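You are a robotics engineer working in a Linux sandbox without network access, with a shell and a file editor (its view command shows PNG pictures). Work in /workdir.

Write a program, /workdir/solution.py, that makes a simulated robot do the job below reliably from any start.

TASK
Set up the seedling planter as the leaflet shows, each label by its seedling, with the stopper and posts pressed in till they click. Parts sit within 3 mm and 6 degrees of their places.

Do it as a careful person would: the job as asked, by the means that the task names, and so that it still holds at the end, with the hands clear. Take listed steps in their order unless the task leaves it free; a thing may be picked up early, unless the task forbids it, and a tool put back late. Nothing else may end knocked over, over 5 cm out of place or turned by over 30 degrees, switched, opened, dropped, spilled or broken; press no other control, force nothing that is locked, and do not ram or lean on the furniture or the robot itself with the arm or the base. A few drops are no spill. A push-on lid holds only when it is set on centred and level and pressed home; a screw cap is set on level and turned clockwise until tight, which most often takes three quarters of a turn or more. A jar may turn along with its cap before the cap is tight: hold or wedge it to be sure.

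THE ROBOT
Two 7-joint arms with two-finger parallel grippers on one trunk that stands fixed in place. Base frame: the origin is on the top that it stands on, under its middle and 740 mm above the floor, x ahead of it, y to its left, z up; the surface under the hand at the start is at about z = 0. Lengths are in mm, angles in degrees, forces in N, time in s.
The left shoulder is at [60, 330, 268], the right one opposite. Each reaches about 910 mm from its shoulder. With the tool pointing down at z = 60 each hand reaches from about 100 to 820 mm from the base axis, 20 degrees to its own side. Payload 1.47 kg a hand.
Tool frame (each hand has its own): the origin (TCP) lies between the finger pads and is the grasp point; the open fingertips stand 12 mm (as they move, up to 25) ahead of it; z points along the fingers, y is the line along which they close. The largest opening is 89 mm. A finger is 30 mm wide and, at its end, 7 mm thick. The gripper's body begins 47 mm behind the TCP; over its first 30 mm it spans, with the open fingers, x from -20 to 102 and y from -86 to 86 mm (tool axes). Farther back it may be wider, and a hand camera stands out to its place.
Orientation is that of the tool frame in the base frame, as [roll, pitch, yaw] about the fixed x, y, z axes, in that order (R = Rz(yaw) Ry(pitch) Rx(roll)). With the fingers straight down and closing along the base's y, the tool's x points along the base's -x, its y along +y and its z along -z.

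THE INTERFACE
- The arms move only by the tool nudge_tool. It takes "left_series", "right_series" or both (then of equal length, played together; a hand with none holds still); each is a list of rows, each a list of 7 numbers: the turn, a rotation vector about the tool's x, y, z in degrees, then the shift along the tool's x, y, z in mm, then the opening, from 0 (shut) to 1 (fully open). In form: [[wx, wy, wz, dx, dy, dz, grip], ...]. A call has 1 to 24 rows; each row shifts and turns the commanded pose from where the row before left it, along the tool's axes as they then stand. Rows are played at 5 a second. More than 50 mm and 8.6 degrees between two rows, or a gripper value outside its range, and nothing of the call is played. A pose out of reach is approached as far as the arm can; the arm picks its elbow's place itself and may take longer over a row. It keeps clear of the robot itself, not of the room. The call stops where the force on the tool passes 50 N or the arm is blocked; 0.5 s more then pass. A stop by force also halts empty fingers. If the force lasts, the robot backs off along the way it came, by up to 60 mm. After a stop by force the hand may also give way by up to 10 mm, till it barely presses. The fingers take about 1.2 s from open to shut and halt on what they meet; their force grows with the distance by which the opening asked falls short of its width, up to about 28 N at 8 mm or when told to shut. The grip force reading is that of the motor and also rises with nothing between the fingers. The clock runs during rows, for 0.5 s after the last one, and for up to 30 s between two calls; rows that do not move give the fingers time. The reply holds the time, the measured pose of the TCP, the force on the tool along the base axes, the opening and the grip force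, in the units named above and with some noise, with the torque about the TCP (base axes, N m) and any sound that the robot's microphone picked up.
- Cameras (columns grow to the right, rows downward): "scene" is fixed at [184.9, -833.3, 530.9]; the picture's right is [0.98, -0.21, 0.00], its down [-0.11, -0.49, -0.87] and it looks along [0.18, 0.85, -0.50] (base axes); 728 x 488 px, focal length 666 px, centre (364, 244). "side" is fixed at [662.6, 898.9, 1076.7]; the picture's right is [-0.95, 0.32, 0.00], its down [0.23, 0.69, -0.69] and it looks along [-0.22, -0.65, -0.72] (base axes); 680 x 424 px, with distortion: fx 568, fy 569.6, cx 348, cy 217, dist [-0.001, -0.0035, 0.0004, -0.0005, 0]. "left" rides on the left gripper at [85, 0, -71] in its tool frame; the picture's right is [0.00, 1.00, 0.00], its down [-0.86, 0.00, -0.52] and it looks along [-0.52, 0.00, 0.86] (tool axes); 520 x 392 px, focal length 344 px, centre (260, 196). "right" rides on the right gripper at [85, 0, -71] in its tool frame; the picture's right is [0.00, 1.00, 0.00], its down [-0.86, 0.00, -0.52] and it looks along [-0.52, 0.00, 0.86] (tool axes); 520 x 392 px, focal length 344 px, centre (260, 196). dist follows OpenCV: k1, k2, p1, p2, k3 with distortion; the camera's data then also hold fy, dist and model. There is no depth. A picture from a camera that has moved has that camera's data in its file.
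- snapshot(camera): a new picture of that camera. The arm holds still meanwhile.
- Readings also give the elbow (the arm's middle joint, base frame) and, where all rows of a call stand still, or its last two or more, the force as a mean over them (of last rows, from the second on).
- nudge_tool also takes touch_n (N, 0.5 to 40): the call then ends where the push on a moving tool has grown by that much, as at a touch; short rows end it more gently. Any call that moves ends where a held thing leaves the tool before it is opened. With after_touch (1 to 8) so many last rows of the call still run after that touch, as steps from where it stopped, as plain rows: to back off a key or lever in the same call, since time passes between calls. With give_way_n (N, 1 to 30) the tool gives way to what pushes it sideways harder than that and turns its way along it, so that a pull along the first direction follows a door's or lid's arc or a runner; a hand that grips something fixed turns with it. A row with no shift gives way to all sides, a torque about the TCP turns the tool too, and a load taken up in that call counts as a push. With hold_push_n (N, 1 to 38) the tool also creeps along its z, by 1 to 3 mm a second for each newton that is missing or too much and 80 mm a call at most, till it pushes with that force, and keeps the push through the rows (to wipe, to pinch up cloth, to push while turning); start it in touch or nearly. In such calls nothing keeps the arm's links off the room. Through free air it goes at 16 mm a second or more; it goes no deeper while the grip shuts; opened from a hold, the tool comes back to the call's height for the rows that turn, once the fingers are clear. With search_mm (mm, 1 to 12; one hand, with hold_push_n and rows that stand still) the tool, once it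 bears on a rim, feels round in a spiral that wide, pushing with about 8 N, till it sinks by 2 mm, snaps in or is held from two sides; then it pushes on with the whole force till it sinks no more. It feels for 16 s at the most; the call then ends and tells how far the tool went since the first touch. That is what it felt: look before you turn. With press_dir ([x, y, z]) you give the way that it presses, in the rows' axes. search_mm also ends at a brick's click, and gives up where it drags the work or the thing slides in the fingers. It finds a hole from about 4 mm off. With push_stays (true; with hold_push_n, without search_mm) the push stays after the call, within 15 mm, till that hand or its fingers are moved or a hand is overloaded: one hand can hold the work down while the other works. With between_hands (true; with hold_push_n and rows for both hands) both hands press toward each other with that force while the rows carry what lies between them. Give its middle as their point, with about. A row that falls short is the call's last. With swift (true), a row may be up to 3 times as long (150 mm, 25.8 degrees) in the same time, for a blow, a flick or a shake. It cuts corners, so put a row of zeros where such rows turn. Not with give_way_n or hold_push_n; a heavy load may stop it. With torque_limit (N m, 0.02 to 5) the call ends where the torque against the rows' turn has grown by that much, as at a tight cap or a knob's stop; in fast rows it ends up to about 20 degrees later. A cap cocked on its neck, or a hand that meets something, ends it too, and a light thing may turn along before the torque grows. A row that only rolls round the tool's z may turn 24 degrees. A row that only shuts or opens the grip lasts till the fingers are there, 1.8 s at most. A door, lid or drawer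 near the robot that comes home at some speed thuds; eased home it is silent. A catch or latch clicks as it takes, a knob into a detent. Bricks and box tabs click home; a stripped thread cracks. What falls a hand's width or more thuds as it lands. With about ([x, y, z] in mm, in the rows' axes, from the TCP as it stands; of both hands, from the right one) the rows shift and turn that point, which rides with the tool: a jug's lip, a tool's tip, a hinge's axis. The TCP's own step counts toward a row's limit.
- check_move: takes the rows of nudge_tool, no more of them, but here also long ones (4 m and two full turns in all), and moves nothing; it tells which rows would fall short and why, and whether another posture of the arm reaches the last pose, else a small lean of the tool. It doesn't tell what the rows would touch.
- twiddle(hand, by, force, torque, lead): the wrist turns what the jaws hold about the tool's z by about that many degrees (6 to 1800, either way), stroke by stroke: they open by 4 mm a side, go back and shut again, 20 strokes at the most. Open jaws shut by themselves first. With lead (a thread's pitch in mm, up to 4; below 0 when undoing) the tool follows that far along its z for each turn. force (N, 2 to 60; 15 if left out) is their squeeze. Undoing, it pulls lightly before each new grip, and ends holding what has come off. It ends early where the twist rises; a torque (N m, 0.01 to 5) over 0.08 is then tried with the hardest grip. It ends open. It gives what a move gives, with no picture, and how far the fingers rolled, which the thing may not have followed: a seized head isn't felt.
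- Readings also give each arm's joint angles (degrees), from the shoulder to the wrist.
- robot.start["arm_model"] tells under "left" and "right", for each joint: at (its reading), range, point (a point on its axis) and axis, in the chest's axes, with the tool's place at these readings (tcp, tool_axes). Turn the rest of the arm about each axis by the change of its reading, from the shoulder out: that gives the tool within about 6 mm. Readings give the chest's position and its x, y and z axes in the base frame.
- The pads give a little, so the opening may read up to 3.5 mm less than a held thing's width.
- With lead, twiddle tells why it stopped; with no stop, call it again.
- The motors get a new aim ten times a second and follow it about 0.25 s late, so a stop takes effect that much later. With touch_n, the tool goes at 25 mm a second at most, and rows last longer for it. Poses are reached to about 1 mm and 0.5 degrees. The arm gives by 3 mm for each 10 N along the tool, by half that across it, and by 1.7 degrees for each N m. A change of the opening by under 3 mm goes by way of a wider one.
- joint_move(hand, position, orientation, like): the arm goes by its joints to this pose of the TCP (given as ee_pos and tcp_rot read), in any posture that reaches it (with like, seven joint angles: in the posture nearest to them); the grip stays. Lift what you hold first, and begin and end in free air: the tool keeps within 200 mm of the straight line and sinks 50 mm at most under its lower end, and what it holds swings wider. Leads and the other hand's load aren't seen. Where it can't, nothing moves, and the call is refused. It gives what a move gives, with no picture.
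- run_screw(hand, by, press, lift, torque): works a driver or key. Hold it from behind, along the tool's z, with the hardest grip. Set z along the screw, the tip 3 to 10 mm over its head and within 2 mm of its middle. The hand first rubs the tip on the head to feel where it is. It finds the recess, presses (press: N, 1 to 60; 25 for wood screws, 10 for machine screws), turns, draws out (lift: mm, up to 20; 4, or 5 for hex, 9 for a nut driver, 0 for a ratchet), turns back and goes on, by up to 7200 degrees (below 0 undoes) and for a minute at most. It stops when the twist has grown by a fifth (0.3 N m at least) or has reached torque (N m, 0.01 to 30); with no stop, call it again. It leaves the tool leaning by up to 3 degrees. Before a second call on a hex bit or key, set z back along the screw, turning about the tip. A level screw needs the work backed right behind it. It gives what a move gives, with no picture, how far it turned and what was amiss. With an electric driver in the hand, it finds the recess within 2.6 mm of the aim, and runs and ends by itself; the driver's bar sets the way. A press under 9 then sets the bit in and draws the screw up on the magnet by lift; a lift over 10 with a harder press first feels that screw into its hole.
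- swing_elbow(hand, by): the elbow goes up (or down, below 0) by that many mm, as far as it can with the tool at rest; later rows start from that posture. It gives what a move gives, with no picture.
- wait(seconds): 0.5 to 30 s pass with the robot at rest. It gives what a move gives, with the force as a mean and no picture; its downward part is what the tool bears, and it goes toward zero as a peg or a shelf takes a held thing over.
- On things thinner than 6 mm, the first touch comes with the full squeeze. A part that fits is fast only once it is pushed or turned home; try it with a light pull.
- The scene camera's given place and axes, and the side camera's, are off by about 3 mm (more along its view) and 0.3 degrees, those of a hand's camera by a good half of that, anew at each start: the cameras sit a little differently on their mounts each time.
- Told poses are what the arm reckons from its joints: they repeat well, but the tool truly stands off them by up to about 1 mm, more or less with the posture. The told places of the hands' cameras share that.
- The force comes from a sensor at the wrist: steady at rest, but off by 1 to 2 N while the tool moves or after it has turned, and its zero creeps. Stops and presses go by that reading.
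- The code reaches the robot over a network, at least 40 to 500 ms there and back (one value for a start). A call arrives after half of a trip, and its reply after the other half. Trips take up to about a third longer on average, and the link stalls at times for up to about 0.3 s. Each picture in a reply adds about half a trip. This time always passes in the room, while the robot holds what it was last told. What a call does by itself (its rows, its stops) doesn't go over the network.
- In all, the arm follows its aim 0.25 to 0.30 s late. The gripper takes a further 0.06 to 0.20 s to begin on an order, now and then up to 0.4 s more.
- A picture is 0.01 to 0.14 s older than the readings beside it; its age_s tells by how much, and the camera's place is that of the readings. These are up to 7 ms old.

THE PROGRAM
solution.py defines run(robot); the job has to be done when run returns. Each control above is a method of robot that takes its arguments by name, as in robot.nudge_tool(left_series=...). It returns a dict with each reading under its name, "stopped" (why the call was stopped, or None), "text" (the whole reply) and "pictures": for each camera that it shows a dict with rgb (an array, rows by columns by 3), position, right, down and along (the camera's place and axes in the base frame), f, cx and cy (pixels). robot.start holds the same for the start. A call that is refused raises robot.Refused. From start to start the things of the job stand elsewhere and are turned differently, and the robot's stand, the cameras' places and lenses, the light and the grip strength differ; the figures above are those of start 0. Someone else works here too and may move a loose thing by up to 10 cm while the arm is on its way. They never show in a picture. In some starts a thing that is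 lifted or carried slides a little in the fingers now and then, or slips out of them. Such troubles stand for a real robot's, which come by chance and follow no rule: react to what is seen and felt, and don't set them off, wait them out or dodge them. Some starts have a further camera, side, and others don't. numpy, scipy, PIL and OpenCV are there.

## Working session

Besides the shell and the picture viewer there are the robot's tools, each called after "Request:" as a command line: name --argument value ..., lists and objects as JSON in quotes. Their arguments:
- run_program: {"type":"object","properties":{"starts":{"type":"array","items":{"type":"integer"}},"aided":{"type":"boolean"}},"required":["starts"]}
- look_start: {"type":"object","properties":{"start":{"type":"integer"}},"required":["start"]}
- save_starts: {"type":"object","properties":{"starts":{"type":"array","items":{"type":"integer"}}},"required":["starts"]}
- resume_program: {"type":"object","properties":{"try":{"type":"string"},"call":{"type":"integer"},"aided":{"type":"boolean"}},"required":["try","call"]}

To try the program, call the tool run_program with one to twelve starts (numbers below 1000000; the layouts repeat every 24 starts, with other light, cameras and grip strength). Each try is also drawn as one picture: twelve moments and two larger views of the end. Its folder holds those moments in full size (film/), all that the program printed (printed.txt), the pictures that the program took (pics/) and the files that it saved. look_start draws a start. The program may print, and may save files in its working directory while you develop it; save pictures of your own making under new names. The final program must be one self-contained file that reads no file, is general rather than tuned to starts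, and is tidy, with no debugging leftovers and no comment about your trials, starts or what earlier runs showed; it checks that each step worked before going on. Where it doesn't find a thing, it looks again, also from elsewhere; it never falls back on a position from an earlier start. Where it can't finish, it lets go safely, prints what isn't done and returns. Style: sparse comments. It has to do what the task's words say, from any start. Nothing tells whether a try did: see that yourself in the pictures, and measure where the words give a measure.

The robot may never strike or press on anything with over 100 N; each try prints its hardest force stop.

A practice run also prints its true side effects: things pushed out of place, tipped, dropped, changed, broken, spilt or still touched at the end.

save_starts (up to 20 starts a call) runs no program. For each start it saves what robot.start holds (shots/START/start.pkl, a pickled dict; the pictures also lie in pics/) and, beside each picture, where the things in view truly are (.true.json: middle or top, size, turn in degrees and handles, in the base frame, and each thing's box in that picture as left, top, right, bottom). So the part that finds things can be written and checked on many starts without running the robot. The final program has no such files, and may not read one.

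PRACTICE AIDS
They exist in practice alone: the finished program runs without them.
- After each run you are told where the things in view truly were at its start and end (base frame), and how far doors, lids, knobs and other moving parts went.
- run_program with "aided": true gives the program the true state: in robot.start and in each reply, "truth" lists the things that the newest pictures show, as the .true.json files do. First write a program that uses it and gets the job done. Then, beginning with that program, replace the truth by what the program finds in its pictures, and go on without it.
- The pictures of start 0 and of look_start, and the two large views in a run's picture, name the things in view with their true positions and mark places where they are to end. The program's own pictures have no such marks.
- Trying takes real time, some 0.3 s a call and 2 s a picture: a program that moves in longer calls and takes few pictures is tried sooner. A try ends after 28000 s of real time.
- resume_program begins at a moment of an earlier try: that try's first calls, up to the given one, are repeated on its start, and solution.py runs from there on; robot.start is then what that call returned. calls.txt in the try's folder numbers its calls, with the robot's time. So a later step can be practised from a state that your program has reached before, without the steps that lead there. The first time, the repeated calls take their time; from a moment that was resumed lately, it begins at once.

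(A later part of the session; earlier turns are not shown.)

```bash
cd /workdir && cat src/00_geometry.py src/10_kinematics.py src/20_motion.py
```

```text
"""Sets up the seedling planter: deck, stopper, net cups, seedlings, labels, posts, light bar."""
import collections
import contextlib
import itertools
import re
import warnings

import cv2
import numpy as np
from scipy.ndimage import gaussian_filter
from scipy.optimize import least_squares
from scipy.spatial.transform import Rotation

UP = np.array([0.0, 0.0, 1.0])


class Trouble(Exception):
    """A step did not work."""


class NoWay(Trouble):
    """An arm cannot get to a pose."""


class Lost(Trouble):
    """A thing has to be looked for."""

    def __init__(self, thing, why="is not where it was"):
        super().__init__(f"the {thing.name} {why}")
        self.thing = thing


class Hopeless(Exception):
    """The job cannot be finished."""


# ---------------------------------------------------------------- poses (4 x 4, mm and degrees)

def shift(x=0.0, y=0.0, z=0.0):
    pose = np.eye(4)
    pose[:3, 3] = x, y, z
    return pose


def turn(x=0.0, y=0.0, z=0.0):
    pose = np.eye(4)
    pose[:3, :3] = cv2.Rodrigues(np.radians([x, y, z]))[0]
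    return pose


def nudged(changes):
    """Poses from rows of a shift and a rotation vector."""
    poses = np.zeros(changes.shape[:-1] + (4, 4)) + np.eye(4)
    poses[..., :3, 3] = changes[..., :3]
    poses[..., :3, :3] = Rotation.from_rotvec(changes[..., 3:], degrees=True).as_matrix()
    return poses


def upright(x, y, z, yaw=0.0):
    return shift(x, y, z) @ turn(z=yaw)


def pointing_down(point, yaw, pitch=0.0):
    return shift(*point) @ turn(z=yaw) @ np.diag([1.0, -1, -1, 1]) @ turn(y=pitch)


def inverse(pose):
    return np.linalg.inv(pose)


def apply(pose, points):
    return np.asarray(points, float) @ pose[:3, :3].T + pose[:3, 3]


def place_of(pose):
    return pose[:3, 3].copy()


def yaw_of(pose):
    return np.degrees(np.arctan2(pose[1, 0], pose[0, 0]))


def tilt_of(pose):
    return np.degrees(np.arccos(np.clip(pose[2, 2], -1, 1)))


def turn_of(pose):
    return Rotation.from_matrix(pose[..., :3, :3]).as_rotvec(degrees=True)


def wrap(angle):
    return (angle + 180) % 360 - 180


def length(vector):
    return np.linalg.norm(vector, axis=-1)


def unit(vector):
    return vector / (length(vector)[..., None] + 1e-9)


def grid(*axes):
    return np.array(list(itertools.product(*axes)), float)


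def plane(xs, ys, z):
    return np.stack(np.meshgrid(xs, ys, float(z)), -1)[:, :, 0]


class Solid:
    """A box whose edges along z are rounded; fully rounded, it is a cylinder."""

    def __init__(self, low, high, rounding=0.0, pose=np.eye(4)):
        self.low, self.high = np.array(low, float), np.array(high, float)
        self.rounding, self.pose = rounding, pose

    def at(self, pose):
        return Solid(self.low, self.high, self.rounding, pose @ self.pose)

    def distance(self, points):
        local = (points - self.pose[:3, 3]) @ self.pose[:3, :3]
        out = abs(local - (self.low + self.high) / 2) - (self.high - self.low) / 2
        x, y, z = out[..., 0] + self.rounding, out[..., 1] + self.rounding, out[..., 2]
        flat = np.hypot(np.maximum(x, 0), np.maximum(y, 0)) + np.minimum(np.maximum(x, y), 0) - self.rounding
        return np.hypot(np.maximum(flat, 0), np.maximum(z, 0)) + np.minimum(np.maximum(flat, z), 0)

    def hides(self, points, eye, margin=0.0):
        return self.met_at(points, eye, margin) < 0.999

    def met_at(self, points, eye, margin=0.0):
        """Where the rays from eye through the points meet it, as multiples of the way to the points."""
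        half = (self.high - self.low) / 2 + margin
        start = (eye - self.pose[:3, 3]) @ self.pose[:3, :3] - (self.low + self.high) / 2
        way = (points - eye) @ self.pose[:3, :3] + 1e-9
        enter, leave = (-start / way - half / abs(way)).max(-1), (-start / way + half / abs(way)).min(-1)
        if self.rounding:
            speed = length(way[..., :2]) ** 2
            middle = -way[..., :2] @ start[:2] / speed
            span = np.sqrt(np.maximum(middle ** 2 - (start[:2] @ start[:2] - half[0] ** 2) / speed, 0))
            enter, leave = np.maximum(enter, middle - span), np.minimum(leave, middle + span)
        return np.where(np.maximum(enter, 0) < leave, enter, np.inf)

    def corners(self):
        r = self.rounding
        inner = grid(*zip(self.low + [r, r, 0], self.high - [r, r, 0]))
        angles = np.radians(np.arange(0, 360, 15 if r else 360))
        rim = r * np.c_[np.cos(angles), np.sin(angles), 0 * angles]
        return apply(self.pose, np.unique((inner[:, None] + rim).reshape(-1, 3), axis=0))

    def points(self, spacing):
        axes = [np.linspace(a, b, int(np.ceil((b - a) / spacing)) + 1) for a, b in zip(self.low, self.high)]
        inner = apply(self.pose, grid(*axes))
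        axis = apply(self.pose, grid(*[[c] for c in (self.low + self.high)[:2] / 2], axes[2]))
        return np.vstack([inner[self.distance(inner) < 0.1], axis, self.corners()[::3 if self.rounding else 1]])


def cylinder(radius, low, high, x=0.0, y=0.0):
    return Solid([x - radius, y - radius, low], [x + radius, y + radius, high], radius)


def block(half_x, half_y, low, high, x=0.0, y=0.0):
    return Solid([x - half_x, y - half_y, low], [x + half_x, y + half_y, high])


def clearance(centres, radii, solids, limit=80.0):
    """The least gap between sets of balls (..., n, 3) and the solids."""
    gap = np.full(centres.shape[:-2], limit)
    for solid in solids:
        gap = np.minimum(gap, (solid.distance(centres) - radii).min(-1))
    return gap
# ---------------------------------------------------------------- the robot's shape

FULL_GAP = 88.7
CAMERA_MOUNT = shift(85, 0, -70.6) @ turn(z=90) @ turn(x=-31.14)
STAND = [cylinder(45, 0, 95), Solid([-75, -28, 85], [58, 28, 130]), cylinder(18, 0, 1000).at(shift(z=100) @ turn(y=-14))]


def fingertip(gap):
    """How far the fingertips stand ahead of the TCP: the fingers swing on links."""
    return np.sqrt(55 ** 2 - (gap / 2 - 8.9) ** 2) - 30


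def finger_solids(gap):
    tip, half = fingertip(gap), gap / 2
    one = [Solid([-15, half, tip - 40], [15, half + 7, tip]),
           Solid([-16.5, half, tip - 42], [16.5, half + 12.5, tip - 9]),
           Solid([-16.5, half, tip - 75], [16.5, half + 19, tip - 38])]
    return one + [solid.at(turn(z=180)) for solid in one]


def hand_balls(gap):
    """Balls (x, y, z, radius) in the tool frame that outline the hand and its camera."""
    tip, half = fingertip(gap), gap / 2
    across = (-15, -7.5, 0, 7.5, 15)
    finger = np.vstack([grid(across, (half, half + 7), [tip], [0]),
                        grid((-16, 0, 16), [half + 12.5], (tip - 10, tip - 25), [0]),
                        grid((-16, 16), [half], (tip - 12, tip - 25, tip - 38), [0]),
                        grid((-8, 8), [half + 10], [tip - 46], [9]),
                        grid((-6, 6), [half + 23], [tip - 59], [8]),
                        grid((-6, 6), [43 + 0.385 * gap], [-42 - 0.1 * gap - 0.0019 * gap ** 2], [9])])
    body = np.vstack([grid((-18, 0, 18), (-39, -20, 0, 20, 39), [-61], [14]),
                      grid([0], (-20, 20), (-90, -125), [39]),
                      grid([-44], (-8, 8), (-93, -108), [17]),
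                      [[0, 0, -165, 48], [93, 0, -83, 21], [65, 0, -102, 10], [48, 0, -112, 10]]])
    return np.vstack([finger, finger * [1, -1, 1, 1], body])


class Arm:
    """Kinematics of one arm; all methods work on many postures at once."""

    def __init__(self, model, chest):
        self.rest = np.array(model["at"])
        self.low, self.high = np.array(model["range"]).T
        self.points = apply(chest, model["point"])
        axes = np.array(model["axis"]) @ chest[:3, :3].T
        self.axes = axes / length(axes)[:, None]
        self.cross = np.array([np.cross(np.eye(3), axis) for axis in self.axes])
        tool = shift(*model["tcp"])
        tool[:3, :3] = Rotation.from_matrix(np.array(model["tool_axes"]).T).as_matrix()
        self.tool = chest @ tool
        self.shoulder = self.points[0]
        x, y, z = self.shoulder
        self.column = [cylinder(66, 0, 12, x, y), cylinder(50, 0, z, x, y), block(25, 25, 0, 50, x - 75, y)]
        upper, elbow, wrist, flange = self.points[[2, 3, 4, 6]]
        knee = wrist + self.axes[4] * ((elbow - wrist) @ self.axes[4])
        heel = flange - 97 * self.tool[:3, 2]
        hub = self.shoulder + 70 * self.axes[1] * np.sign(np.cross(UP, wrist - self.shoulder) @ self.axes[1])
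        links = [(1, self.shoulder, 85), (1, hub, 70), (2, (self.shoulder + upper) / 2, 65), (2, upper, 60), (3, elbow, 80)]
        links += [(3, knee + (wrist - knee) * s, 55) for s in (0.2, 0.4, 0.6, 0.8)]
        links += [(4, wrist, 68), (5, heel, 50), (5, (heel + flange) / 2, 45)]
        self.ball_link, self.ball_centre, self.ball_radius = (np.array(column) for column in zip(*links))

    def links(self, joints):
        angle = np.radians(np.asarray(joints) - self.rest)[..., None, None]
        spin = np.eye(3) + np.sin(angle) * self.cross + (1 - np.cos(angle)) * (self.cross @ self.cross)
        moves = np.zeros(spin.shape[:-2] + (4, 4))
        moves[..., :3, :3] = spin
        moves[..., :3, 3] = self.points - (spin @ self.points[..., None])[..., 0]
        moves[..., 3, 3] = 1
        for i in range(1, 7):
            moves[..., i, :, :] = moves[..., i - 1, :, :] @ moves[..., i, :, :]
        return moves

    def pose(self, joints):
        return self.links(joints)[..., 6, :, :] @ self.tool

    def balls(self, joints):
        moves = self.links(joints)[..., self.ball_link, :, :]
        return (moves[..., :3, :3] @ self.ball_centre[..., None])[..., 0] + moves[..., :3, 3]

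    def reach(self, poses, joints, free=np.ones(7), rounds=25):
        """Walks from the given postures to the poses; returns the postures and which arrived."""
        joints = np.array(joints, float)
        for _ in range(rounds):
            moves = self.links(joints)
            now = moves[:, 6] @ self.tool
            twist = np.radians(turn_of(poses[:, :3, :3] @ now[:, :3, :3].transpose(0, 2, 1)))
            error = np.c_[(poses[:, :3, 3] - now[:, :3, 3]) / 300, twist]
            if length(error).max() < 1e-3:
                break
            axes = (moves[..., :3, :3] @ self.axes[..., None])[..., 0]
            points = (moves[..., :3, :3] @ self.points[..., None])[..., 0] + moves[..., :3, 3]
            slope = np.concatenate([np.cross(axes, now[:, None, :3, 3] - points) / 300, axes], -1) * free[:, None]
            normal = slope.transpose(0, 2, 1) @ slope + 1e-3 * np.eye(6)
            step = np.degrees(slope @ np.linalg.solve(normal, error[..., None]))[..., 0]
            joints += step / np.maximum(1, abs(step).max(1, keepdims=True) / 20)
        return joints, length(error) < 3e-3

    def slack(self, joints):
        return np.minimum(joints - self.low, self.high - joints).min(-1)

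    def postures(self, poses, swivels):
        """Elbow-up postures with the third joint at the given angles."""
        offset = poses[:, :2, 3] - 150 * poses[:, :2, 2] - self.shoulder[:2]
        bearing = np.degrees(np.arctan2(offset[:, 1], offset[:, 0]))
        yaw = np.degrees(np.arctan2(poses[:, 0, 1], -poses[:, 1, 1]))
        sense = np.sign(self.axes[0, 2])
        seeds = np.tile([0.0, -10, 0, 110, 0, 70, 0], (len(poses), 1))
        seeds[:, 0], seeds[:, 2], seeds[:, 6] = sense * bearing - swivels, swivels, sense * wrap(bearing - yaw)
        joints, arrived = self.reach(poses, seeds, np.array([1.0, 1, 0, 1, 1, 1, 1]))
        joints[:, [0, 4, 6]] = wrap(joints[:, [0, 4, 6]])
        return joints, arrived & (self.slack(joints) > 4)
# ---------------------------------------------------------------- moving

class Body:
    """The robot's calls, with the latest readings and a count of the clicks heard."""

    def __init__(self, robot):
        self.robot, self.reading, self.clicks = robot, robot.start, 0
        self.hands = right, left = Hand(self, "right", -1), Hand(self, "left", 1)
        left.other, right.other = right, left

    def call(self, control, **arguments):
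        self.reading = getattr(self.robot, control)(**arguments)
        self.clicks += bool(re.search(r"heard:.*(snap|click)", self.reading["text"]))
        for hand in self.hands:
            lag = inverse(hand.aim) @ hand.pose
            if length(place_of(lag)) > 1.3 or length(turn_of(lag)) > 0.6:
                hand.aim = hand.pose
        for hand in self.hands:
            if hand.held and hand.opening < hand.width - min(5, hand.width / 2):
                raise Lost(hand.let_go(), "slipped out")
        return self.reading["stopped"]


class Hand:
    """One arm with its gripper and camera; aim and gap are what it was last told."""

    def __init__(self, body, name, side):
        self.body, self.name, self.side = body, name, side
        self.arm = Arm(body.reading["arm_model"][name], shift(*body.reading["chest position"]))
        self.camera = Camera()
        self.aim, self.gap, self.other = self.pose, self.opening, None
        self.held, self.hold, self.width = None, None, 0.0
        self.parking = pointing_down([240, 720 * side, 420], 65 * side)
        self.parked = self.arm.postures(self.parking[None], np.zeros(1))[0][0]
        self.refused = []

    def read(self, name):
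        return np.array(self.body.reading[f"{self.name}_{name}"])

    @property
    def pose(self):
        pose = shift(*self.read("ee_pos") - self.camera.table * UP)
        pose[:3, :3] = Rotation.from_euler("xyz", self.read("tcp_rot"), degrees=True).as_matrix()
        return pose

    @property
    def joints(self):
        return self.read("joint angles")

    @property
    def opening(self):
        return float(self.read("opening").clip(0, FULL_GAP))

    def look(self):
        self.body.call("wait", seconds=0.5)
        self.body.call("snapshot", camera=self.name)
        return View(self.body.reading["pictures"][self.name], self.pose, self.camera, self.opening)

    def play(self, steps, **options):
        """Plays steps (turn and shift in the tool's axes); returns why they stopped, if they did."""
        grip = float(np.clip(self.gap / FULL_GAP, 0, 1))
        for first in range(0, len(steps), 24):
            rows = [[*map(float, step), grip] for step in steps[first:first + 24]]
            for row in rows:
                self.aim = self.aim @ shift(*row[3:6]) @ turn(*row[:3])
            try:
                stopped = self.body.call("nudge_tool", **{self.name + "_series": rows}, **options)
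            except self.body.robot.Refused as refusal:
                stopped = str(refusal)
            if stopped:
                self.aim = self.pose
                return stopped
        return None

    def glide(self, target, stride=30.0, **options):
        spin, way = turn_of(inverse(self.aim) @ target), place_of(target) - place_of(self.aim)
        count = int(max(1, np.ceil(length(way) / stride), np.ceil(length(spin) / 6)))
        return self.play([[*(spin / count), *(way / count @ (self.aim @ turn(*(spin * i / count)))[:3, :3])]
                          for i in range(count)], **options)

    def move(self, target, stride=30.0, **options):
        stopped = self.glide(target, stride, **options)
        if stopped:
            raise Trouble(f"the {self.name} hand was stopped: {stopped}")

    def settle(self, target, way=-UP):
        """Creeps up to a pose along a way, working off the arm's dead band; returns the aim that gives the pose."""
        aim = target
        for left in (8, 6, 4, 2, 0):
            self.move(shift(*-left * way) @ aim, 12)
            self.body.call("wait", seconds=0.5)
            off, twist = place_of(target) - place_of(self.pose), turn_of(inverse(self.pose) @ target)
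            off -= way * (off @ way)
            if length(off) < 0.3 and length(twist) < 0.35:
                break
            aim = shift(*0.8 * off) @ aim @ turn(*0.5 * twist)
        return aim

    def set_gap(self, gap):
        self.gap = gap
        self.play([[0] * 6])

    def grasp(self, thing, width):
        self.set_gap(0)
        if abs(self.opening - width) > min(3.5, width / 2):
            self.set_gap(max(self.opening, width) + 12)
            raise Lost(thing, "is not between the fingers")
        thing.rest_on(self)
        self.held, self.hold, self.width = thing, thing.local, width

    def let_go(self, host=None):
        thing, self.held, self.aim = self.held, None, self.pose
        if thing.host is self:
            thing.rest_on(host)
        self.set_gap(self.opening + 11)
        return thing

    def press(self, force):
        self.play([[0] * 6] * 6, hold_push_n=force, give_way_n=3, press_dir=(-self.aim[2, :3]).tolist())
        self.aim = self.pose

    def outline(self, joints, gap=None):
        """Centres and radii of the balls of the arm, the hand and, unless a gap is given, its load."""
        tool = hand_balls(self.opening if gap is None else gap)
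        if gap is None and self.held:
            tool = np.vstack([tool, np.pad(apply(self.held.local, self.held.kind.points), ((0, 0), (0, 1)))])
        poses = self.arm.pose(joints)
        centres = tool[:, :3] @ np.swapaxes(poses[..., :3, :3], -1, -2) + poses[..., None, :3, 3]
        return np.concatenate([self.arm.balls(joints), centres], -2), np.r_[self.arm.ball_radius, tool[:, 3]]

    def self_clearance(self, centres, radii, other_outline):
        """The gap to the stand, the arm's own foot and upper arm, and the other arm; links keep further apart."""
        tool = len(self.arm.ball_radius)
        gap = np.minimum(clearance(centres, radii, STAND + self.other.arm.column),
                         clearance(centres[..., tool:, :], radii[tool:], self.arm.column))
        own = length(centres[..., tool:, None, :] - centres[..., None, :4, :]) - radii[tool:, None] - radii[:4]
        theirs, their_radii = other_outline
        apart = length(centres[..., None, :] - theirs) - 1.35 * (radii[:, None] + their_radii)
        apart += 30 * (radii[:, None] + their_radii < 20)
        return np.minimum(gap, np.minimum(own.min((-1, -2)) + 15, apart.min((-1, -2))))

    def room(self, joints, solids):
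        """For each posture, the gap to the solids or to the robot itself."""
        centres, radii = self.outline(joints)
        return np.minimum(clearance(centres[..., 3:, :], radii[3:], solids),
                          self.self_clearance(centres, radii, self.other.outline(self.other.joints)) + 10)

    def posture_for(self, pose, solids):
        swivels = np.array([0.0, -30, 30, -60, 60])
        joints, reached = self.arm.postures(np.array([pose] * len(swivels)), swivels)
        good = np.flatnonzero(reached & (self.room(joints, solids) > 15))
        return joints[good[0]] if len(good) else None

    def raised(self, joints, height):
        pose = self.arm.pose(joints)
        if pose[2, 3] > height - 15:
            return []
        pose[2, 3] = height
        lifted, reached = self.arm.reach(pose[None], joints[None])
        return [lifted[0]] if reached[0] and self.arm.slack(lifted[0]) > 1 else []

    def routes(self, goal, solids):
        """Ways through joint space to the goal that keep clear of everything, the lowest first."""
        start = self.joints
        least = self.room(np.array([start, goal]), solids).min()
        wanted = min(25.0, least - 0.2 * abs(least) - 1)
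        middle = (start + goal) / 2
        middle[:6] = middle[0] + middle[2], -12, 0, 100, 0, 90
        for detour, height in itertools.product(([], [middle]), (0, 170, 220, 280, 350, 420, 490)):
            stops = [start, *self.raised(start, height), *detour, *self.raised(goal, height), goal]
            legs = [(a, b, abs(b - a)) for a, b in zip(stops, stops[1:])]
            if all(self.room(np.linspace(a, b, int(span.max() / 3) + 2), solids).min() >= wanted for a, b, span in legs):
                yield [stop for a, b, span in legs for stop in np.linspace(a, b, int(span[:6].max() / 65) + 2)[1:]]

    def swing(self, pose, joints):
        with warnings.catch_warnings(record=True):
            angles = Rotation.from_matrix(pose[:3, :3]).as_euler("xyz", degrees=True)
        stopped = self.body.call("joint_move", hand=self.name, position=(place_of(pose) + self.camera.table * UP).tolist(),
                                 orientation=angles.tolist(), like=joints.tolist())
        self.aim = self.pose
        if stopped:
            raise Trouble(f"the {self.name} arm was stopped on its way: {stopped}")

    def travel(self, pose, solids, joints=None):
        """Goes through free air to a pose."""
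        joints = self.posture_for(pose, solids) if joints is None else joints
        if joints is None:
            raise NoWay(f"the {self.name} hand has no room at {place_of(pose).round()}")
        for skipped in (0, 4, 9):
            route = next(itertools.islice(self.routes(joints, solids), skipped, None), None)
            if route is None:
                break
            with contextlib.suppress(self.body.robot.Refused):
                for stop in route[:-1]:
                    self.swing(self.arm.pose(stop), stop)
                return self.swing(pose, joints)
        self.refused.append(joints)
        raise NoWay(f"the {self.name} arm finds no way to {place_of(pose).round()}")

    def park(self, solids):
        if abs(self.joints - self.parked).max() > 15:
            self.travel(self.parking, solids, self.parked)
```

```bash
cd /workdir && tail -8 runs/012_start0/printed.txt | cut -c1-300; cat src/30_parts.py src/40_seeing.py
```

```text
    pose = shift(*self.read("ee_pos") - self.camera.table * UP)
                  ~~~~~~~~~^^^^^^^^^^
  File "solution.py", line 325, in read
    return np.array(self.body.reading[f"{self.name}_{name}"])
                    ~~~~~~~~~~~~~~~~~^^^^^^^^^^^^^^^^^^^^^^^
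KeyError: 'right_ee_pos'

                                                                                                                                                                                                                                                                                                            
# ---------------------------------------------------------------- the kit

ALONG_PIECE = np.linspace(0.07, 0.93, 7)


def line(start, end, girth=0.0):
    """An edge as short pieces of points (x, y, z, girth); with a girth, the outline of a rod about it."""
    start, end = np.array([*start, girth]), np.array([*end, girth])
    count = int(np.ceil(np.sqrt(length(end - start) / 3)))
    return start + (end - start) * (np.arange(count)[:, None] + ALONG_PIECE)[..., None] / count


def rod(radius, low, high):
    return np.vstack([line((0, 0, low), (0, 0, high), side * radius) for side in (1, -1)])


def ring(radius, z, x=0.0, y=0.0):
    count = 8 if radius < 7 else 12 if radius < 15 else 16
    angle = (np.arange(count)[:, None] + ALONG_PIECE) * 2 * np.pi / count
    return np.stack([x + radius * np.cos(angle), y + radius * np.sin(angle), z + 0 * angle, 0 * angle], -1)


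def oblong(half_x, half_y, z, x=0.0, y=0.0, corner=0.0):
    a, b = half_x - corner, half_y - corner
    return np.vstack([line((x - a, y + side * half_y, z), (x + a, y + side * half_y, z)) for side in (1, -1)]
                     + [line((x + side * half_x, y - b, z), (x + side * half_x, y + b, z)) for side in (1, -1)])


Grip = collections.namedtuple("Grip", "tool width cost")


def grips_from_above(z, width, xs=(0,), y=0, yaws=(0,)):
    """Tool poses in a part's frame with the fingertips at z; a leaning finger gets as deep with its lower corner."""
    grips = []
    for pitch, x, yaw in itertools.product((0, -15, 15, -30, 30), xs, yaws):
        corner = -15 * np.sign(pitch)
        lean = pointing_down([corner * (1 - abs(pitch) / 50), 0, 0], 0, pitch)
        tool = upright(x, y, z, yaw) @ lean @ shift(-corner, 0, -fingertip(width))
        grips.append(Grip(tool, width, abs(pitch) / 2 + abs(x) / 3))
    return grips


def grips_from_below(z, width, yaws=(0,)):
    return [Grip(turn(x=180) @ grip.tool, width, grip.cost) for grip in grips_from_above(-z, width, yaws=yaws)]


def grips_across(zs, width, reach, pitches=(-90, 90), yaws=(0,)):
    """Tool poses whose fingertips cross the part's axis at the heights zs and reach that far beyond it."""
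    return [Grip(pointing_down([0, 0, z], yaw, pitch) @ shift(z=reach - fingertip(width)), width, 6 * (pitch > 0))
            for z, pitch, yaw in itertools.product(zs, pitches, yaws)]


def grips_by_the_ends(height, reach):
    return [Grip(shift(z=height / 2) @ turn(x=side) @ shift(z=reach - fingertip(height)), height, 5) for side in (90, -90)]


class Kind:
    """A part's shape, with its origin under its middle.

    body: the solids that show its colour; turns: how it may be turned in its seat; depth: how far it goes into it;
    rests: the tilts at which it lies still. It is set with grips, passed to the other hand with handles, and got
    out of a tight spot with holds.
    """

    def __init__(self, solids, edges, body=None, turns=(0,), depth=0.0, rests=(0,), grips=(), handles=(), holds=()):
        self.solids, self.edges, self.body = solids, np.vstack(edges), body or solids
        self.turns, self.depth, self.rests = turns, depth, rests
        self.grips, self.handles, self.holds = grips, handles, [*grips, *handles, *holds]
        self.round = len(turns) > 2
        self.points = np.vstack([solid.points(20) for solid in solids])
        self.height = self.points[:, 2].max()
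        self.middle = UP * self.height / 2
        self.radius = length(self.points - self.middle).max()

    def resting(self, attitude):
        """The pose, turned like attitude, that stands on the origin."""
        pose = shift(*-apply(attitude, self.middle)) @ attitude
        return shift(z=-apply(pose, self.points)[:, 2].min()) @ pose

    def visible_edges(self, pose, view, solids):
        eye = apply(inverse(pose), place_of(view.pose))
        toward, girth = eye * [1, 1, 0] / length(eye[:2]), self.edges[..., 3:]
        near = np.minimum(abs(girth) / length(eye[:2]), 1)
        outward = abs(girth) * near * toward + girth * np.sqrt(1 - near ** 2) * np.cross(UP, toward)
        pieces = self.edges[..., :3] + outward
        probes = pieces[:, ::3]
        seen = view.sees(apply(pose, probes), solids) & (near[:, ::3, 0] < 0.7)
        for solid in self.solids:
            seen &= ~solid.hides(probes + 2 * unit(eye - probes), eye, -0.2)
        return apply(pose, pieces[seen.all(1)])


ANY_WAY, EITHER_WAY, ALL_ROUND = range(0, 360, 15), (0, 180), range(-180, 180, 30)
BEDS = {"basil": -97, "radish": -22, "squash": 53}
ENDS = (157, -157)

TROUGH = Kind(
    [*(block(142, 2, 0, 65, y=y) for y in (-53, 53)), *(block(15, 58, 0, 76, x) for x in ENDS)],
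    [*(oblong(15, 58, 76, x, corner=5) for x in ENDS), *(ring(5.05, 75.4, x) for x in ENDS),
     *(line((-140, y, z), (140, y, z)) for y, z in ((-55, 0.8), (55, 0.8), (-56, 65), (56, 65)))],
    body=[block(142, 55, 0, 65), *(block(15, 58, 0, 76, x) for x in ENDS)])
DECK = Kind(
    [block(141, 50, 0, 10), block(125, 7, 10, 22, y=-38)],
    [oblong(141, 50, 9.9, corner=5), oblong(140.5, 49.5, 0.5, corner=5), oblong(125, 7, 22, y=-38, corner=3),
     ring(8.7, 9.5, 114, 12), *(ring(22.25, 9.5, x, 12) for x in BEDS.values()),
     *(oblong(5.15, 2.1, 21.7, x, -38) for x in BEDS.values())],
    body=[block(141, 50, 0, 10)], depth=18, grips=grips_from_above(11.5, 14, (0, -25, 25), -38, EITHER_WAY),
    holds=grips_from_above(13, 14, (-80, -50, 50, 80), -38, EITHER_WAY))
STOPPER = Kind(
    [cylinder(8, 0, 9), cylinder(12.8, 9, 21), cylinder(11, 21, 23)],
    [ring(8, 1), ring(12.8, 9), ring(12.8, 21), ring(11, 23), rod(12.8, 9, 21), rod(8, 1, 9)],
    turns=ANY_WAY, depth=9, rests=(0, 180, 90), grips=grips_from_above(11, 26),
    handles=grips_from_below(6.5, 16) + grips_across([-8], 16, 9), holds=grips_by_the_ends(23, 8))
CUP = Kind(
    [cylinder(18.5, 0, 3), cylinder(21.7, 3, 40), cylinder(26.35, 40, 52)],
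    [ring(26.3, 52), ring(26.35, 40.2), ring(18.4, 52), ring(21.7, 3), rod(26.35, 40, 52), rod(21.7, 3, 40)],
    turns=ANY_WAY, depth=40, rests=(0, 180, 83), grips=grips_from_above(42, 52),
    handles=grips_from_below(25, 43) + grips_across([18], 43, 14),
    holds=grips_across([46], 52, 7, ALL_ROUND) + grips_by_the_ends(52, 5))
SEEDLING = Kind(
    [cylinder(15.8, 0, 65), cylinder(15.8, 76, 87)],
    [ring(15.7, 65), ring(14.3, 65.5), ring(15.3, 1), rod(15.75, 1, 65)],
    body=[cylinder(15.8, 0, 65)], turns=ANY_WAY, depth=48, rests=(0, 90), grips=grips_from_above(50.5, 32),
    handles=grips_across([24], 32, 12) + grips_from_below(20, 32), holds=grips_across((10, 32, 55), 32, 7, ALL_ROUND))
LABEL = Kind(
    [block(5, 2, 0, 11), block(20, 2, 11, 37)],
    [oblong(19.9, 2, 36.7), oblong(19.8, 2, 11), oblong(4.9, 1.9, 0),
     *(line((x, y, 11), (x, y, 37)) for x in (-19.8, 19.8) for y in (-2, 2)),
     *(line((x, y, 0), (x, y, 11)) for x in (-4.9, 4.9) for y in (-1.9, 1.9))],
    depth=11, rests=(90, -90), grips=grips_from_above(17, 4, yaws=EITHER_WAY),
    handles=grips_across([21], 40, 0, yaws=(90, -90)) + grips_from_below(11, 4, EITHER_WAY),
    holds=grips_across([24], 4, -6, ALL_ROUND, EITHER_WAY) + grips_across((12, 24, 36), 40, 0, ALL_ROUND, (90, -90))
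    + [Grip(turn(z=yaw) @ grip.tool, 37, 5) for grip in grips_by_the_ends(37, 0) for yaw in EITHER_WAY])
POST = Kind(
    [cylinder(4.9, 0, 12), cylinder(7.9, 12, 162), cylinder(4.9, 162, 174)],
    [rod(7.9, 12, 162), ring(7.9, 12), ring(7.9, 162), ring(3.7, 174), rod(4.9, 162, 173), ring(4.9, 1),
     rod(4.9, 1, 12)],
    turns=ANY_WAY, depth=12, rests=(90,), grips=grips_from_above(130, 16),
    handles=grips_across((95, 70), 16, 6.5), holds=grips_across((25, 55, 87, 119, 149), 16, 4, ALL_ROUND))
BAR = Kind(
    [block(135, 10, 0, 2.5), block(172, 22, 2.5, 18.5)],
    [oblong(172, 22, 18.1, corner=10), *(ring(5.05, 18.5, x) for x in ENDS),
     *(oblong(125, 1.5, 18.9, y=y) for y in (-12, -4, 4, 12))],
    turns=EITHER_WAY, depth=12, grips=grips_from_above(4, 44, (0, -25, 25), yaws=EITHER_WAY),
    holds=grips_from_above(6, 44, (-75, -50, 50, 75), yaws=EITHER_WAY))
LABEL_HOLDER = Kind([block(110, 20, 0, 18)], [oblong(110, 20, z, corner=5) for z in (0, 18)], turns=EITHER_WAY)
POST_HOLDER = Kind([block(90, 30, 0, 20)], [*(oblong(90, 30, z, corner=5) for z in (0, 20)), ring(9.3, 19.6, -65)])
LEAFLET = Kind(
    [Solid([-210, 0, -4], [210, 325, 0], pose=shift(0, -96, 3) @ turn(x=54)), block(205, 88, 0, 20, y=8),
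     block(205, 60, 0, 96, y=36)],
    [*(line((-210, y, z), (210, y, z)) for y, z in ((-96, 3), (95, 266))),
     *(line((x, -96, 3), (x, 95, 266)) for x in (-210, 210))])


class Thing:
    """One part; its pose is kept against its host: the thing or the hand that carries it."""

    def __init__(self, name, kind, colour, base=None, seat=None):
        self.name, self.kind, self.colour = name, kind, colour
        self.base, self.seat = base, seat
        self.host = self.local = self.taken_from = None
        self.fallen = False

    @property
    def pose(self):
        return self.local if self.host is None else self.host.pose @ self.local

    @pose.setter
    def pose(self, pose):
        self.local = pose if self.host is None else inverse(self.host.pose) @ pose

    @property
    def goal(self):
        return self.base.pose @ self.seat

    def rest_on(self, host):
        pose, self.host = self.pose, host
        self.pose = pose

    def carries(self, other):
        return other.host is self or (isinstance(other.host, Thing) and self.carries(other.host))

    def solids(self):
        return [solid.at(self.pose) for solid in self.kind.solids]

    def is_seated(self):
        kind, off = self.kind, inverse(self.goal) @ self.pose
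        aside, high = apply(off, kind.middle)[:2], (apply(off, kind.points) - kind.points)[:, 2]
        turned = abs(wrap(yaw_of(off) - np.array(kind.turns))).min()
        return length(aside) < 3 and abs(high).max() < 3 and tilt_of(off) < 5 and turned < 8


def solids_of(things):
    return [solid for thing in things for solid in thing.solids()]
# ---------------------------------------------------------------- pictures

class Camera:
    """A hand's camera: its mount, the table's tint in its pictures, and the table's height as its arm reckons."""

    def __init__(self):
        self.mount, self.tint, self.table = CAMERA_MOUNT, np.ones(3), 0.0

    def calibrate(self, views, middle):
        self.tint = np.median([view.grey / view.grey[1] for view in views], 0)
        self.mount, self.table = fit_mount(views, middle)
        for view in views:
            view.tool[2, 3] -= self.table


class View:
    """A picture from a hand's camera, with the tool's pose at that moment."""

    def __init__(self, picture, tool, camera, gap):
        self.rgb = np.asarray(picture["rgb"], np.float32)
        self.focal, self.centre = picture["f"], np.array([picture["cx"], picture["cy"]]) - 0.5
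        self.size = np.array(self.rgb.shape[1::-1])
        self.tool, self.camera = shift(*place_of(tool)), camera
        axes = np.array([picture["right"], picture["down"], picture["along"]]).T
        self.tool[:3, :3] = Rotation.from_matrix(axes).as_matrix() @ CAMERA_MOUNT[:3, :3].T
        self.screens = [finger.at(self.tool) for finger in finger_solids(gap)]
        some = self.rgb[::4, ::4].reshape(-1, 3)
        greys = some[(some.min(1) > 0.6 * some.max(1)) & (some.max(1) > 55)]
        self.grey = 1.07 * np.percentile(greys if len(greys) else some + 1, 35, axis=0)

    @property
    def pose(self):
        return self.tool @ self.camera.mount

    def project(self, points):
        pose = self.pose
        local = (points - pose[:3, 3]) @ pose[:3, :3]
        return local[..., :2] / np.maximum(local[..., 2:], 1e-3) * self.focal + self.centre

    def rays(self, pixels):
        return np.concatenate([(pixels - self.centre) / self.focal, np.ones_like(pixels[..., :1])], -1)

    def sees(self, points, solids=(), border=4):
        pixels, eye = self.project(points), place_of(self.pose)
        seen = ((pixels > border) & (pixels < self.size - 1 - border)).all(-1)
        for solid in [*solids, *self.screens]:
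            seen[seen] = ~solid.hides(points[seen], eye)
        return seen


def sample(image, pixels, smoothness=cv2.INTER_CUBIC):
    flat = np.clip(pixels, -9, 9999).astype(np.float32).reshape(len(pixels), -1, 2)
    values = cv2.remap(image, flat, None, smoothness, borderMode=cv2.BORDER_REPLICATE)
    return values.reshape(pixels.shape[:-1] + image.shape[2:])


def table_matches(views, middle):
    """Spots of the table's grain that two views show: both views' numbers and both pixels."""
    axis, half, reach = np.arange(-380, 380, 1.2), 15, 8
    ground = plane(axis + middle[0], axis + middle[1], 0)
    grains, usable = [], []
    for view in views:
        seen = sample(view.rgb, view.project(ground)).clip(0)
        grey, smooth = np.log(seen.mean(2) + 10), cv2.blur(seen, (3, 3))
        grains.append(cv2.GaussianBlur(grey, (0, 0), 1) - cv2.GaussianBlur(grey, (0, 0), 4))
        plain = (smooth.min(2) > 0.6 * smooth.max(2)) & (smooth.max(2) > 30) & view.sees(ground)
        plain &= view.pose[2, 3] > 0.55 * length(ground - place_of(view.pose))
        usable.append(cv2.erode(plain.astype(np.uint8), np.ones((41, 41)), borderValue=0))
    matches = []
    for row, column in itertools.product(range(30, len(axis) - 30, 24), repeat=2):
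        spot = ground[row, column]
        showing = sorted((i for i, mask in enumerate(usable) if mask[row, column]),
                         key=lambda i: length(place_of(views[i].pose) - spot))
        for other in showing[1:]:
            patch, field = (grains[i][row - r:row + r + 1, column - r:column + r + 1]
                            for i, r in ((showing[0], half), (other, half + reach)))
            likeness = cv2.matchTemplate(field, patch, cv2.TM_CCOEFF_NORMED)
            _, best, _, (u, v) = cv2.minMaxLoc(likeness)
            if best < 0.8 or min(u, v) == 0 or max(u, v) == 2 * reach:
                continue
            (a, b, c), (d, _, f), (g, h, i) = likeness[v - 1:v + 2, u - 1:u + 2]
            skew = (c + g - a - i) / 4
            bend = np.array([[2 * best - d - f, skew], [skew, 2 * best - b - h]])
            if np.linalg.eigvalsh(bend)[0] > 0.08:
                step = (np.linalg.solve(bend, [(f - d) / 2, (h - b) / 2]) + [u - reach, v - reach]) * 1.2
                matches.append([showing[0], other, *views[showing[0]].project(spot), *views[other].project(spot + [*step, 0])])
    return np.array(matches).reshape(-1, 6)


def fit_mount(views, middle):
    """The camera's mount, and the table's height, with which the views agree on the table's grain."""
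    matches = table_matches(views, middle)
    numbers, rays = matches[:, :2].astype(int), views[0].rays(matches[:, 2:].reshape(-1, 2, 2))
    spread = np.r_[2, 2, 3, 0.2, 0.2, 0.2, 1, [0.25, 0.25, 0.25, 0.03, 0.03, 0.03] * len(views)]

    def misfit(scaled):
        change = scaled * spread
        poses = np.array([view.tool @ CAMERA_MOUNT @ nudged(change[:6] + own)
                          for view, own in zip(views, change[7:].reshape(-1, 6))])[numbers]
        ways = (poses[..., :3, :3] @ rays[..., None])[..., 0]
        spots = poses[..., :2, 3] + ways[..., :2] * (change[6] - poses[..., 2:3, 3]) / ways[..., 2:]
        apart = (spots[:, 0] - spots[:, 1]).ravel() / 0.15
        return np.r_[apart / (1 + (apart / softness) ** 2) ** 0.4, scaled]

    found = np.zeros(len(spread))
    for softness in (20, 2):
        found = least_squares(misfit, found, max_nfev=30).x
    return CAMERA_MOUNT @ nudged(found[:6] * spread[:6]), found[6] * spread[6]


class Fit(collections.namedtuple("Fit", "pose found shown")):
    """A fitted pose, with the number of edge pieces that were found and of those that should show."""

    @property
    def share(self):
        return self.found / max(self.shown, 1)


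def edge_profiles(view, pieces, reach):
    """How sharply the colour changes across each piece of edge, every half pixel out to reach."""
    pixels = view.project(pieces)
    across = unit(np.gradient(pixels, axis=1))[..., ::-1] * [1, -1]
    offsets = np.arange(-2 * reach - 1, 2 * reach + 2) / 2
    colours = sample(view.rgb, pixels[:, :, None] + across[:, :, None] * offsets[:, None])
    change = colours[:, :, 2:] - colours[:, :, :-2]
    change = 3 * change - 2 * change.mean(-1, keepdims=True)
    steady = np.maximum(length(change.mean(1)) - 0.5 * length(change.std(1)), 0)
    return steady / (colours.mean((1, 2, 3))[:, None] + 40), across


def fit_edges(kind, pose, views, spread, solids=(), frame=None):
    """Moves a pose until the kind's edges lie on those in the views.

    spread: how far off the pose may be, along and about the axes of frame.
    """
    frame = shift(*apply(pose, kind.middle)) if frame is None else frame
    spread, rest = np.array(spread, float), inverse(frame) @ pose
    dice, state = np.random.default_rng(0), np.zeros(6)
    for rough in (True, False, False):
        now = frame @ nudged(state * spread) @ rest
        moves = frame @ nudged((state + 0.01 * np.eye(6)) * spread) @ rest @ inverse(now)
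        reach = 45 if rough else 6
        strengths, slopes, scales = [], [], []
        for view in views:
            pieces = kind.visible_edges(now, view, solids)
            if len(pieces):
                strength, across = edge_profiles(view, pieces, reach)
                pixels = view.project(pieces)
                strengths.append(strength)
                slopes.append(np.stack([((view.project(apply(move, pieces)) - pixels) * across).sum(-1).mean(1) / 0.01
                                        for move in moves], 1))
                scales.append(view.focal / length(pieces[:, 0] - place_of(view.pose)))
        if not strengths:
            return Fit(pose, 0, 0)
        strength, slope, scale = np.vstack(strengths).astype(np.float32), np.vstack(slopes), np.concatenate(scales)
        rows, offsets = np.arange(len(slope)), np.arange(-2 * reach, 2 * reach + 1) / 2
        step = np.zeros(6)
        if rough:
            trials, width = dice.normal(size=(2500, 6)), max(np.median(length(slope)), 1.0)
            evidence = strength / (strength + 0.12)
            for scatter in (0.25, 0.12, 0.06, 0.03, 0.015):
                blurred = cv2.GaussianBlur(evidence, (0, 1), max(1.2 * scatter * width, 1.0))
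                columns = np.rint(2 * (trials @ slope.T + reach)).astype(int).clip(0, 4 * reach)
                best = trials[np.argsort(0.15 * (trials ** 2).sum(1) - blurred[rows, columns].sum(1))[:40]]
                trials = np.vstack([best, best.repeat(25, 0) + scatter * dice.normal(size=(1000, 6))])
            step = best[0]
        before, after = np.roll(strength, 1, 1), np.roll(strength, -1, 1)
        peak = (strength > before) & (strength >= after) & (strength > 0.04) & (abs(offsets) < reach)
        places = offsets + np.where(peak, (after - before) / (4 * (2 * strength - before - after) + 1e-9), 0)
        noise = np.hypot(0.25, 0.1 * scale)
        for window in (4, 3, 2.5, 2.5, 2.5):
            off = (places - (slope @ step)[:, None]) / (window * noise[:, None])
            trust = peak * strength / (strength + 0.1) / (1 + off ** 2) ** 2
            chosen = trust.argmax(1)
            weight = trust[rows, chosen] / (2 * noise) ** 2
            step = np.linalg.solve((slope.T * weight) @ slope + np.eye(6), (slope.T * weight) @ places[rows, chosen] - state)
        state = state + step
    found = (peak & (strength > 0.1) & (abs(places - (slope @ step)[:, None]) < 2.5 * noise[:, None])).any(1)
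    return Fit(frame @ nudged(state * spread) @ rest, found.sum(), len(found))
```

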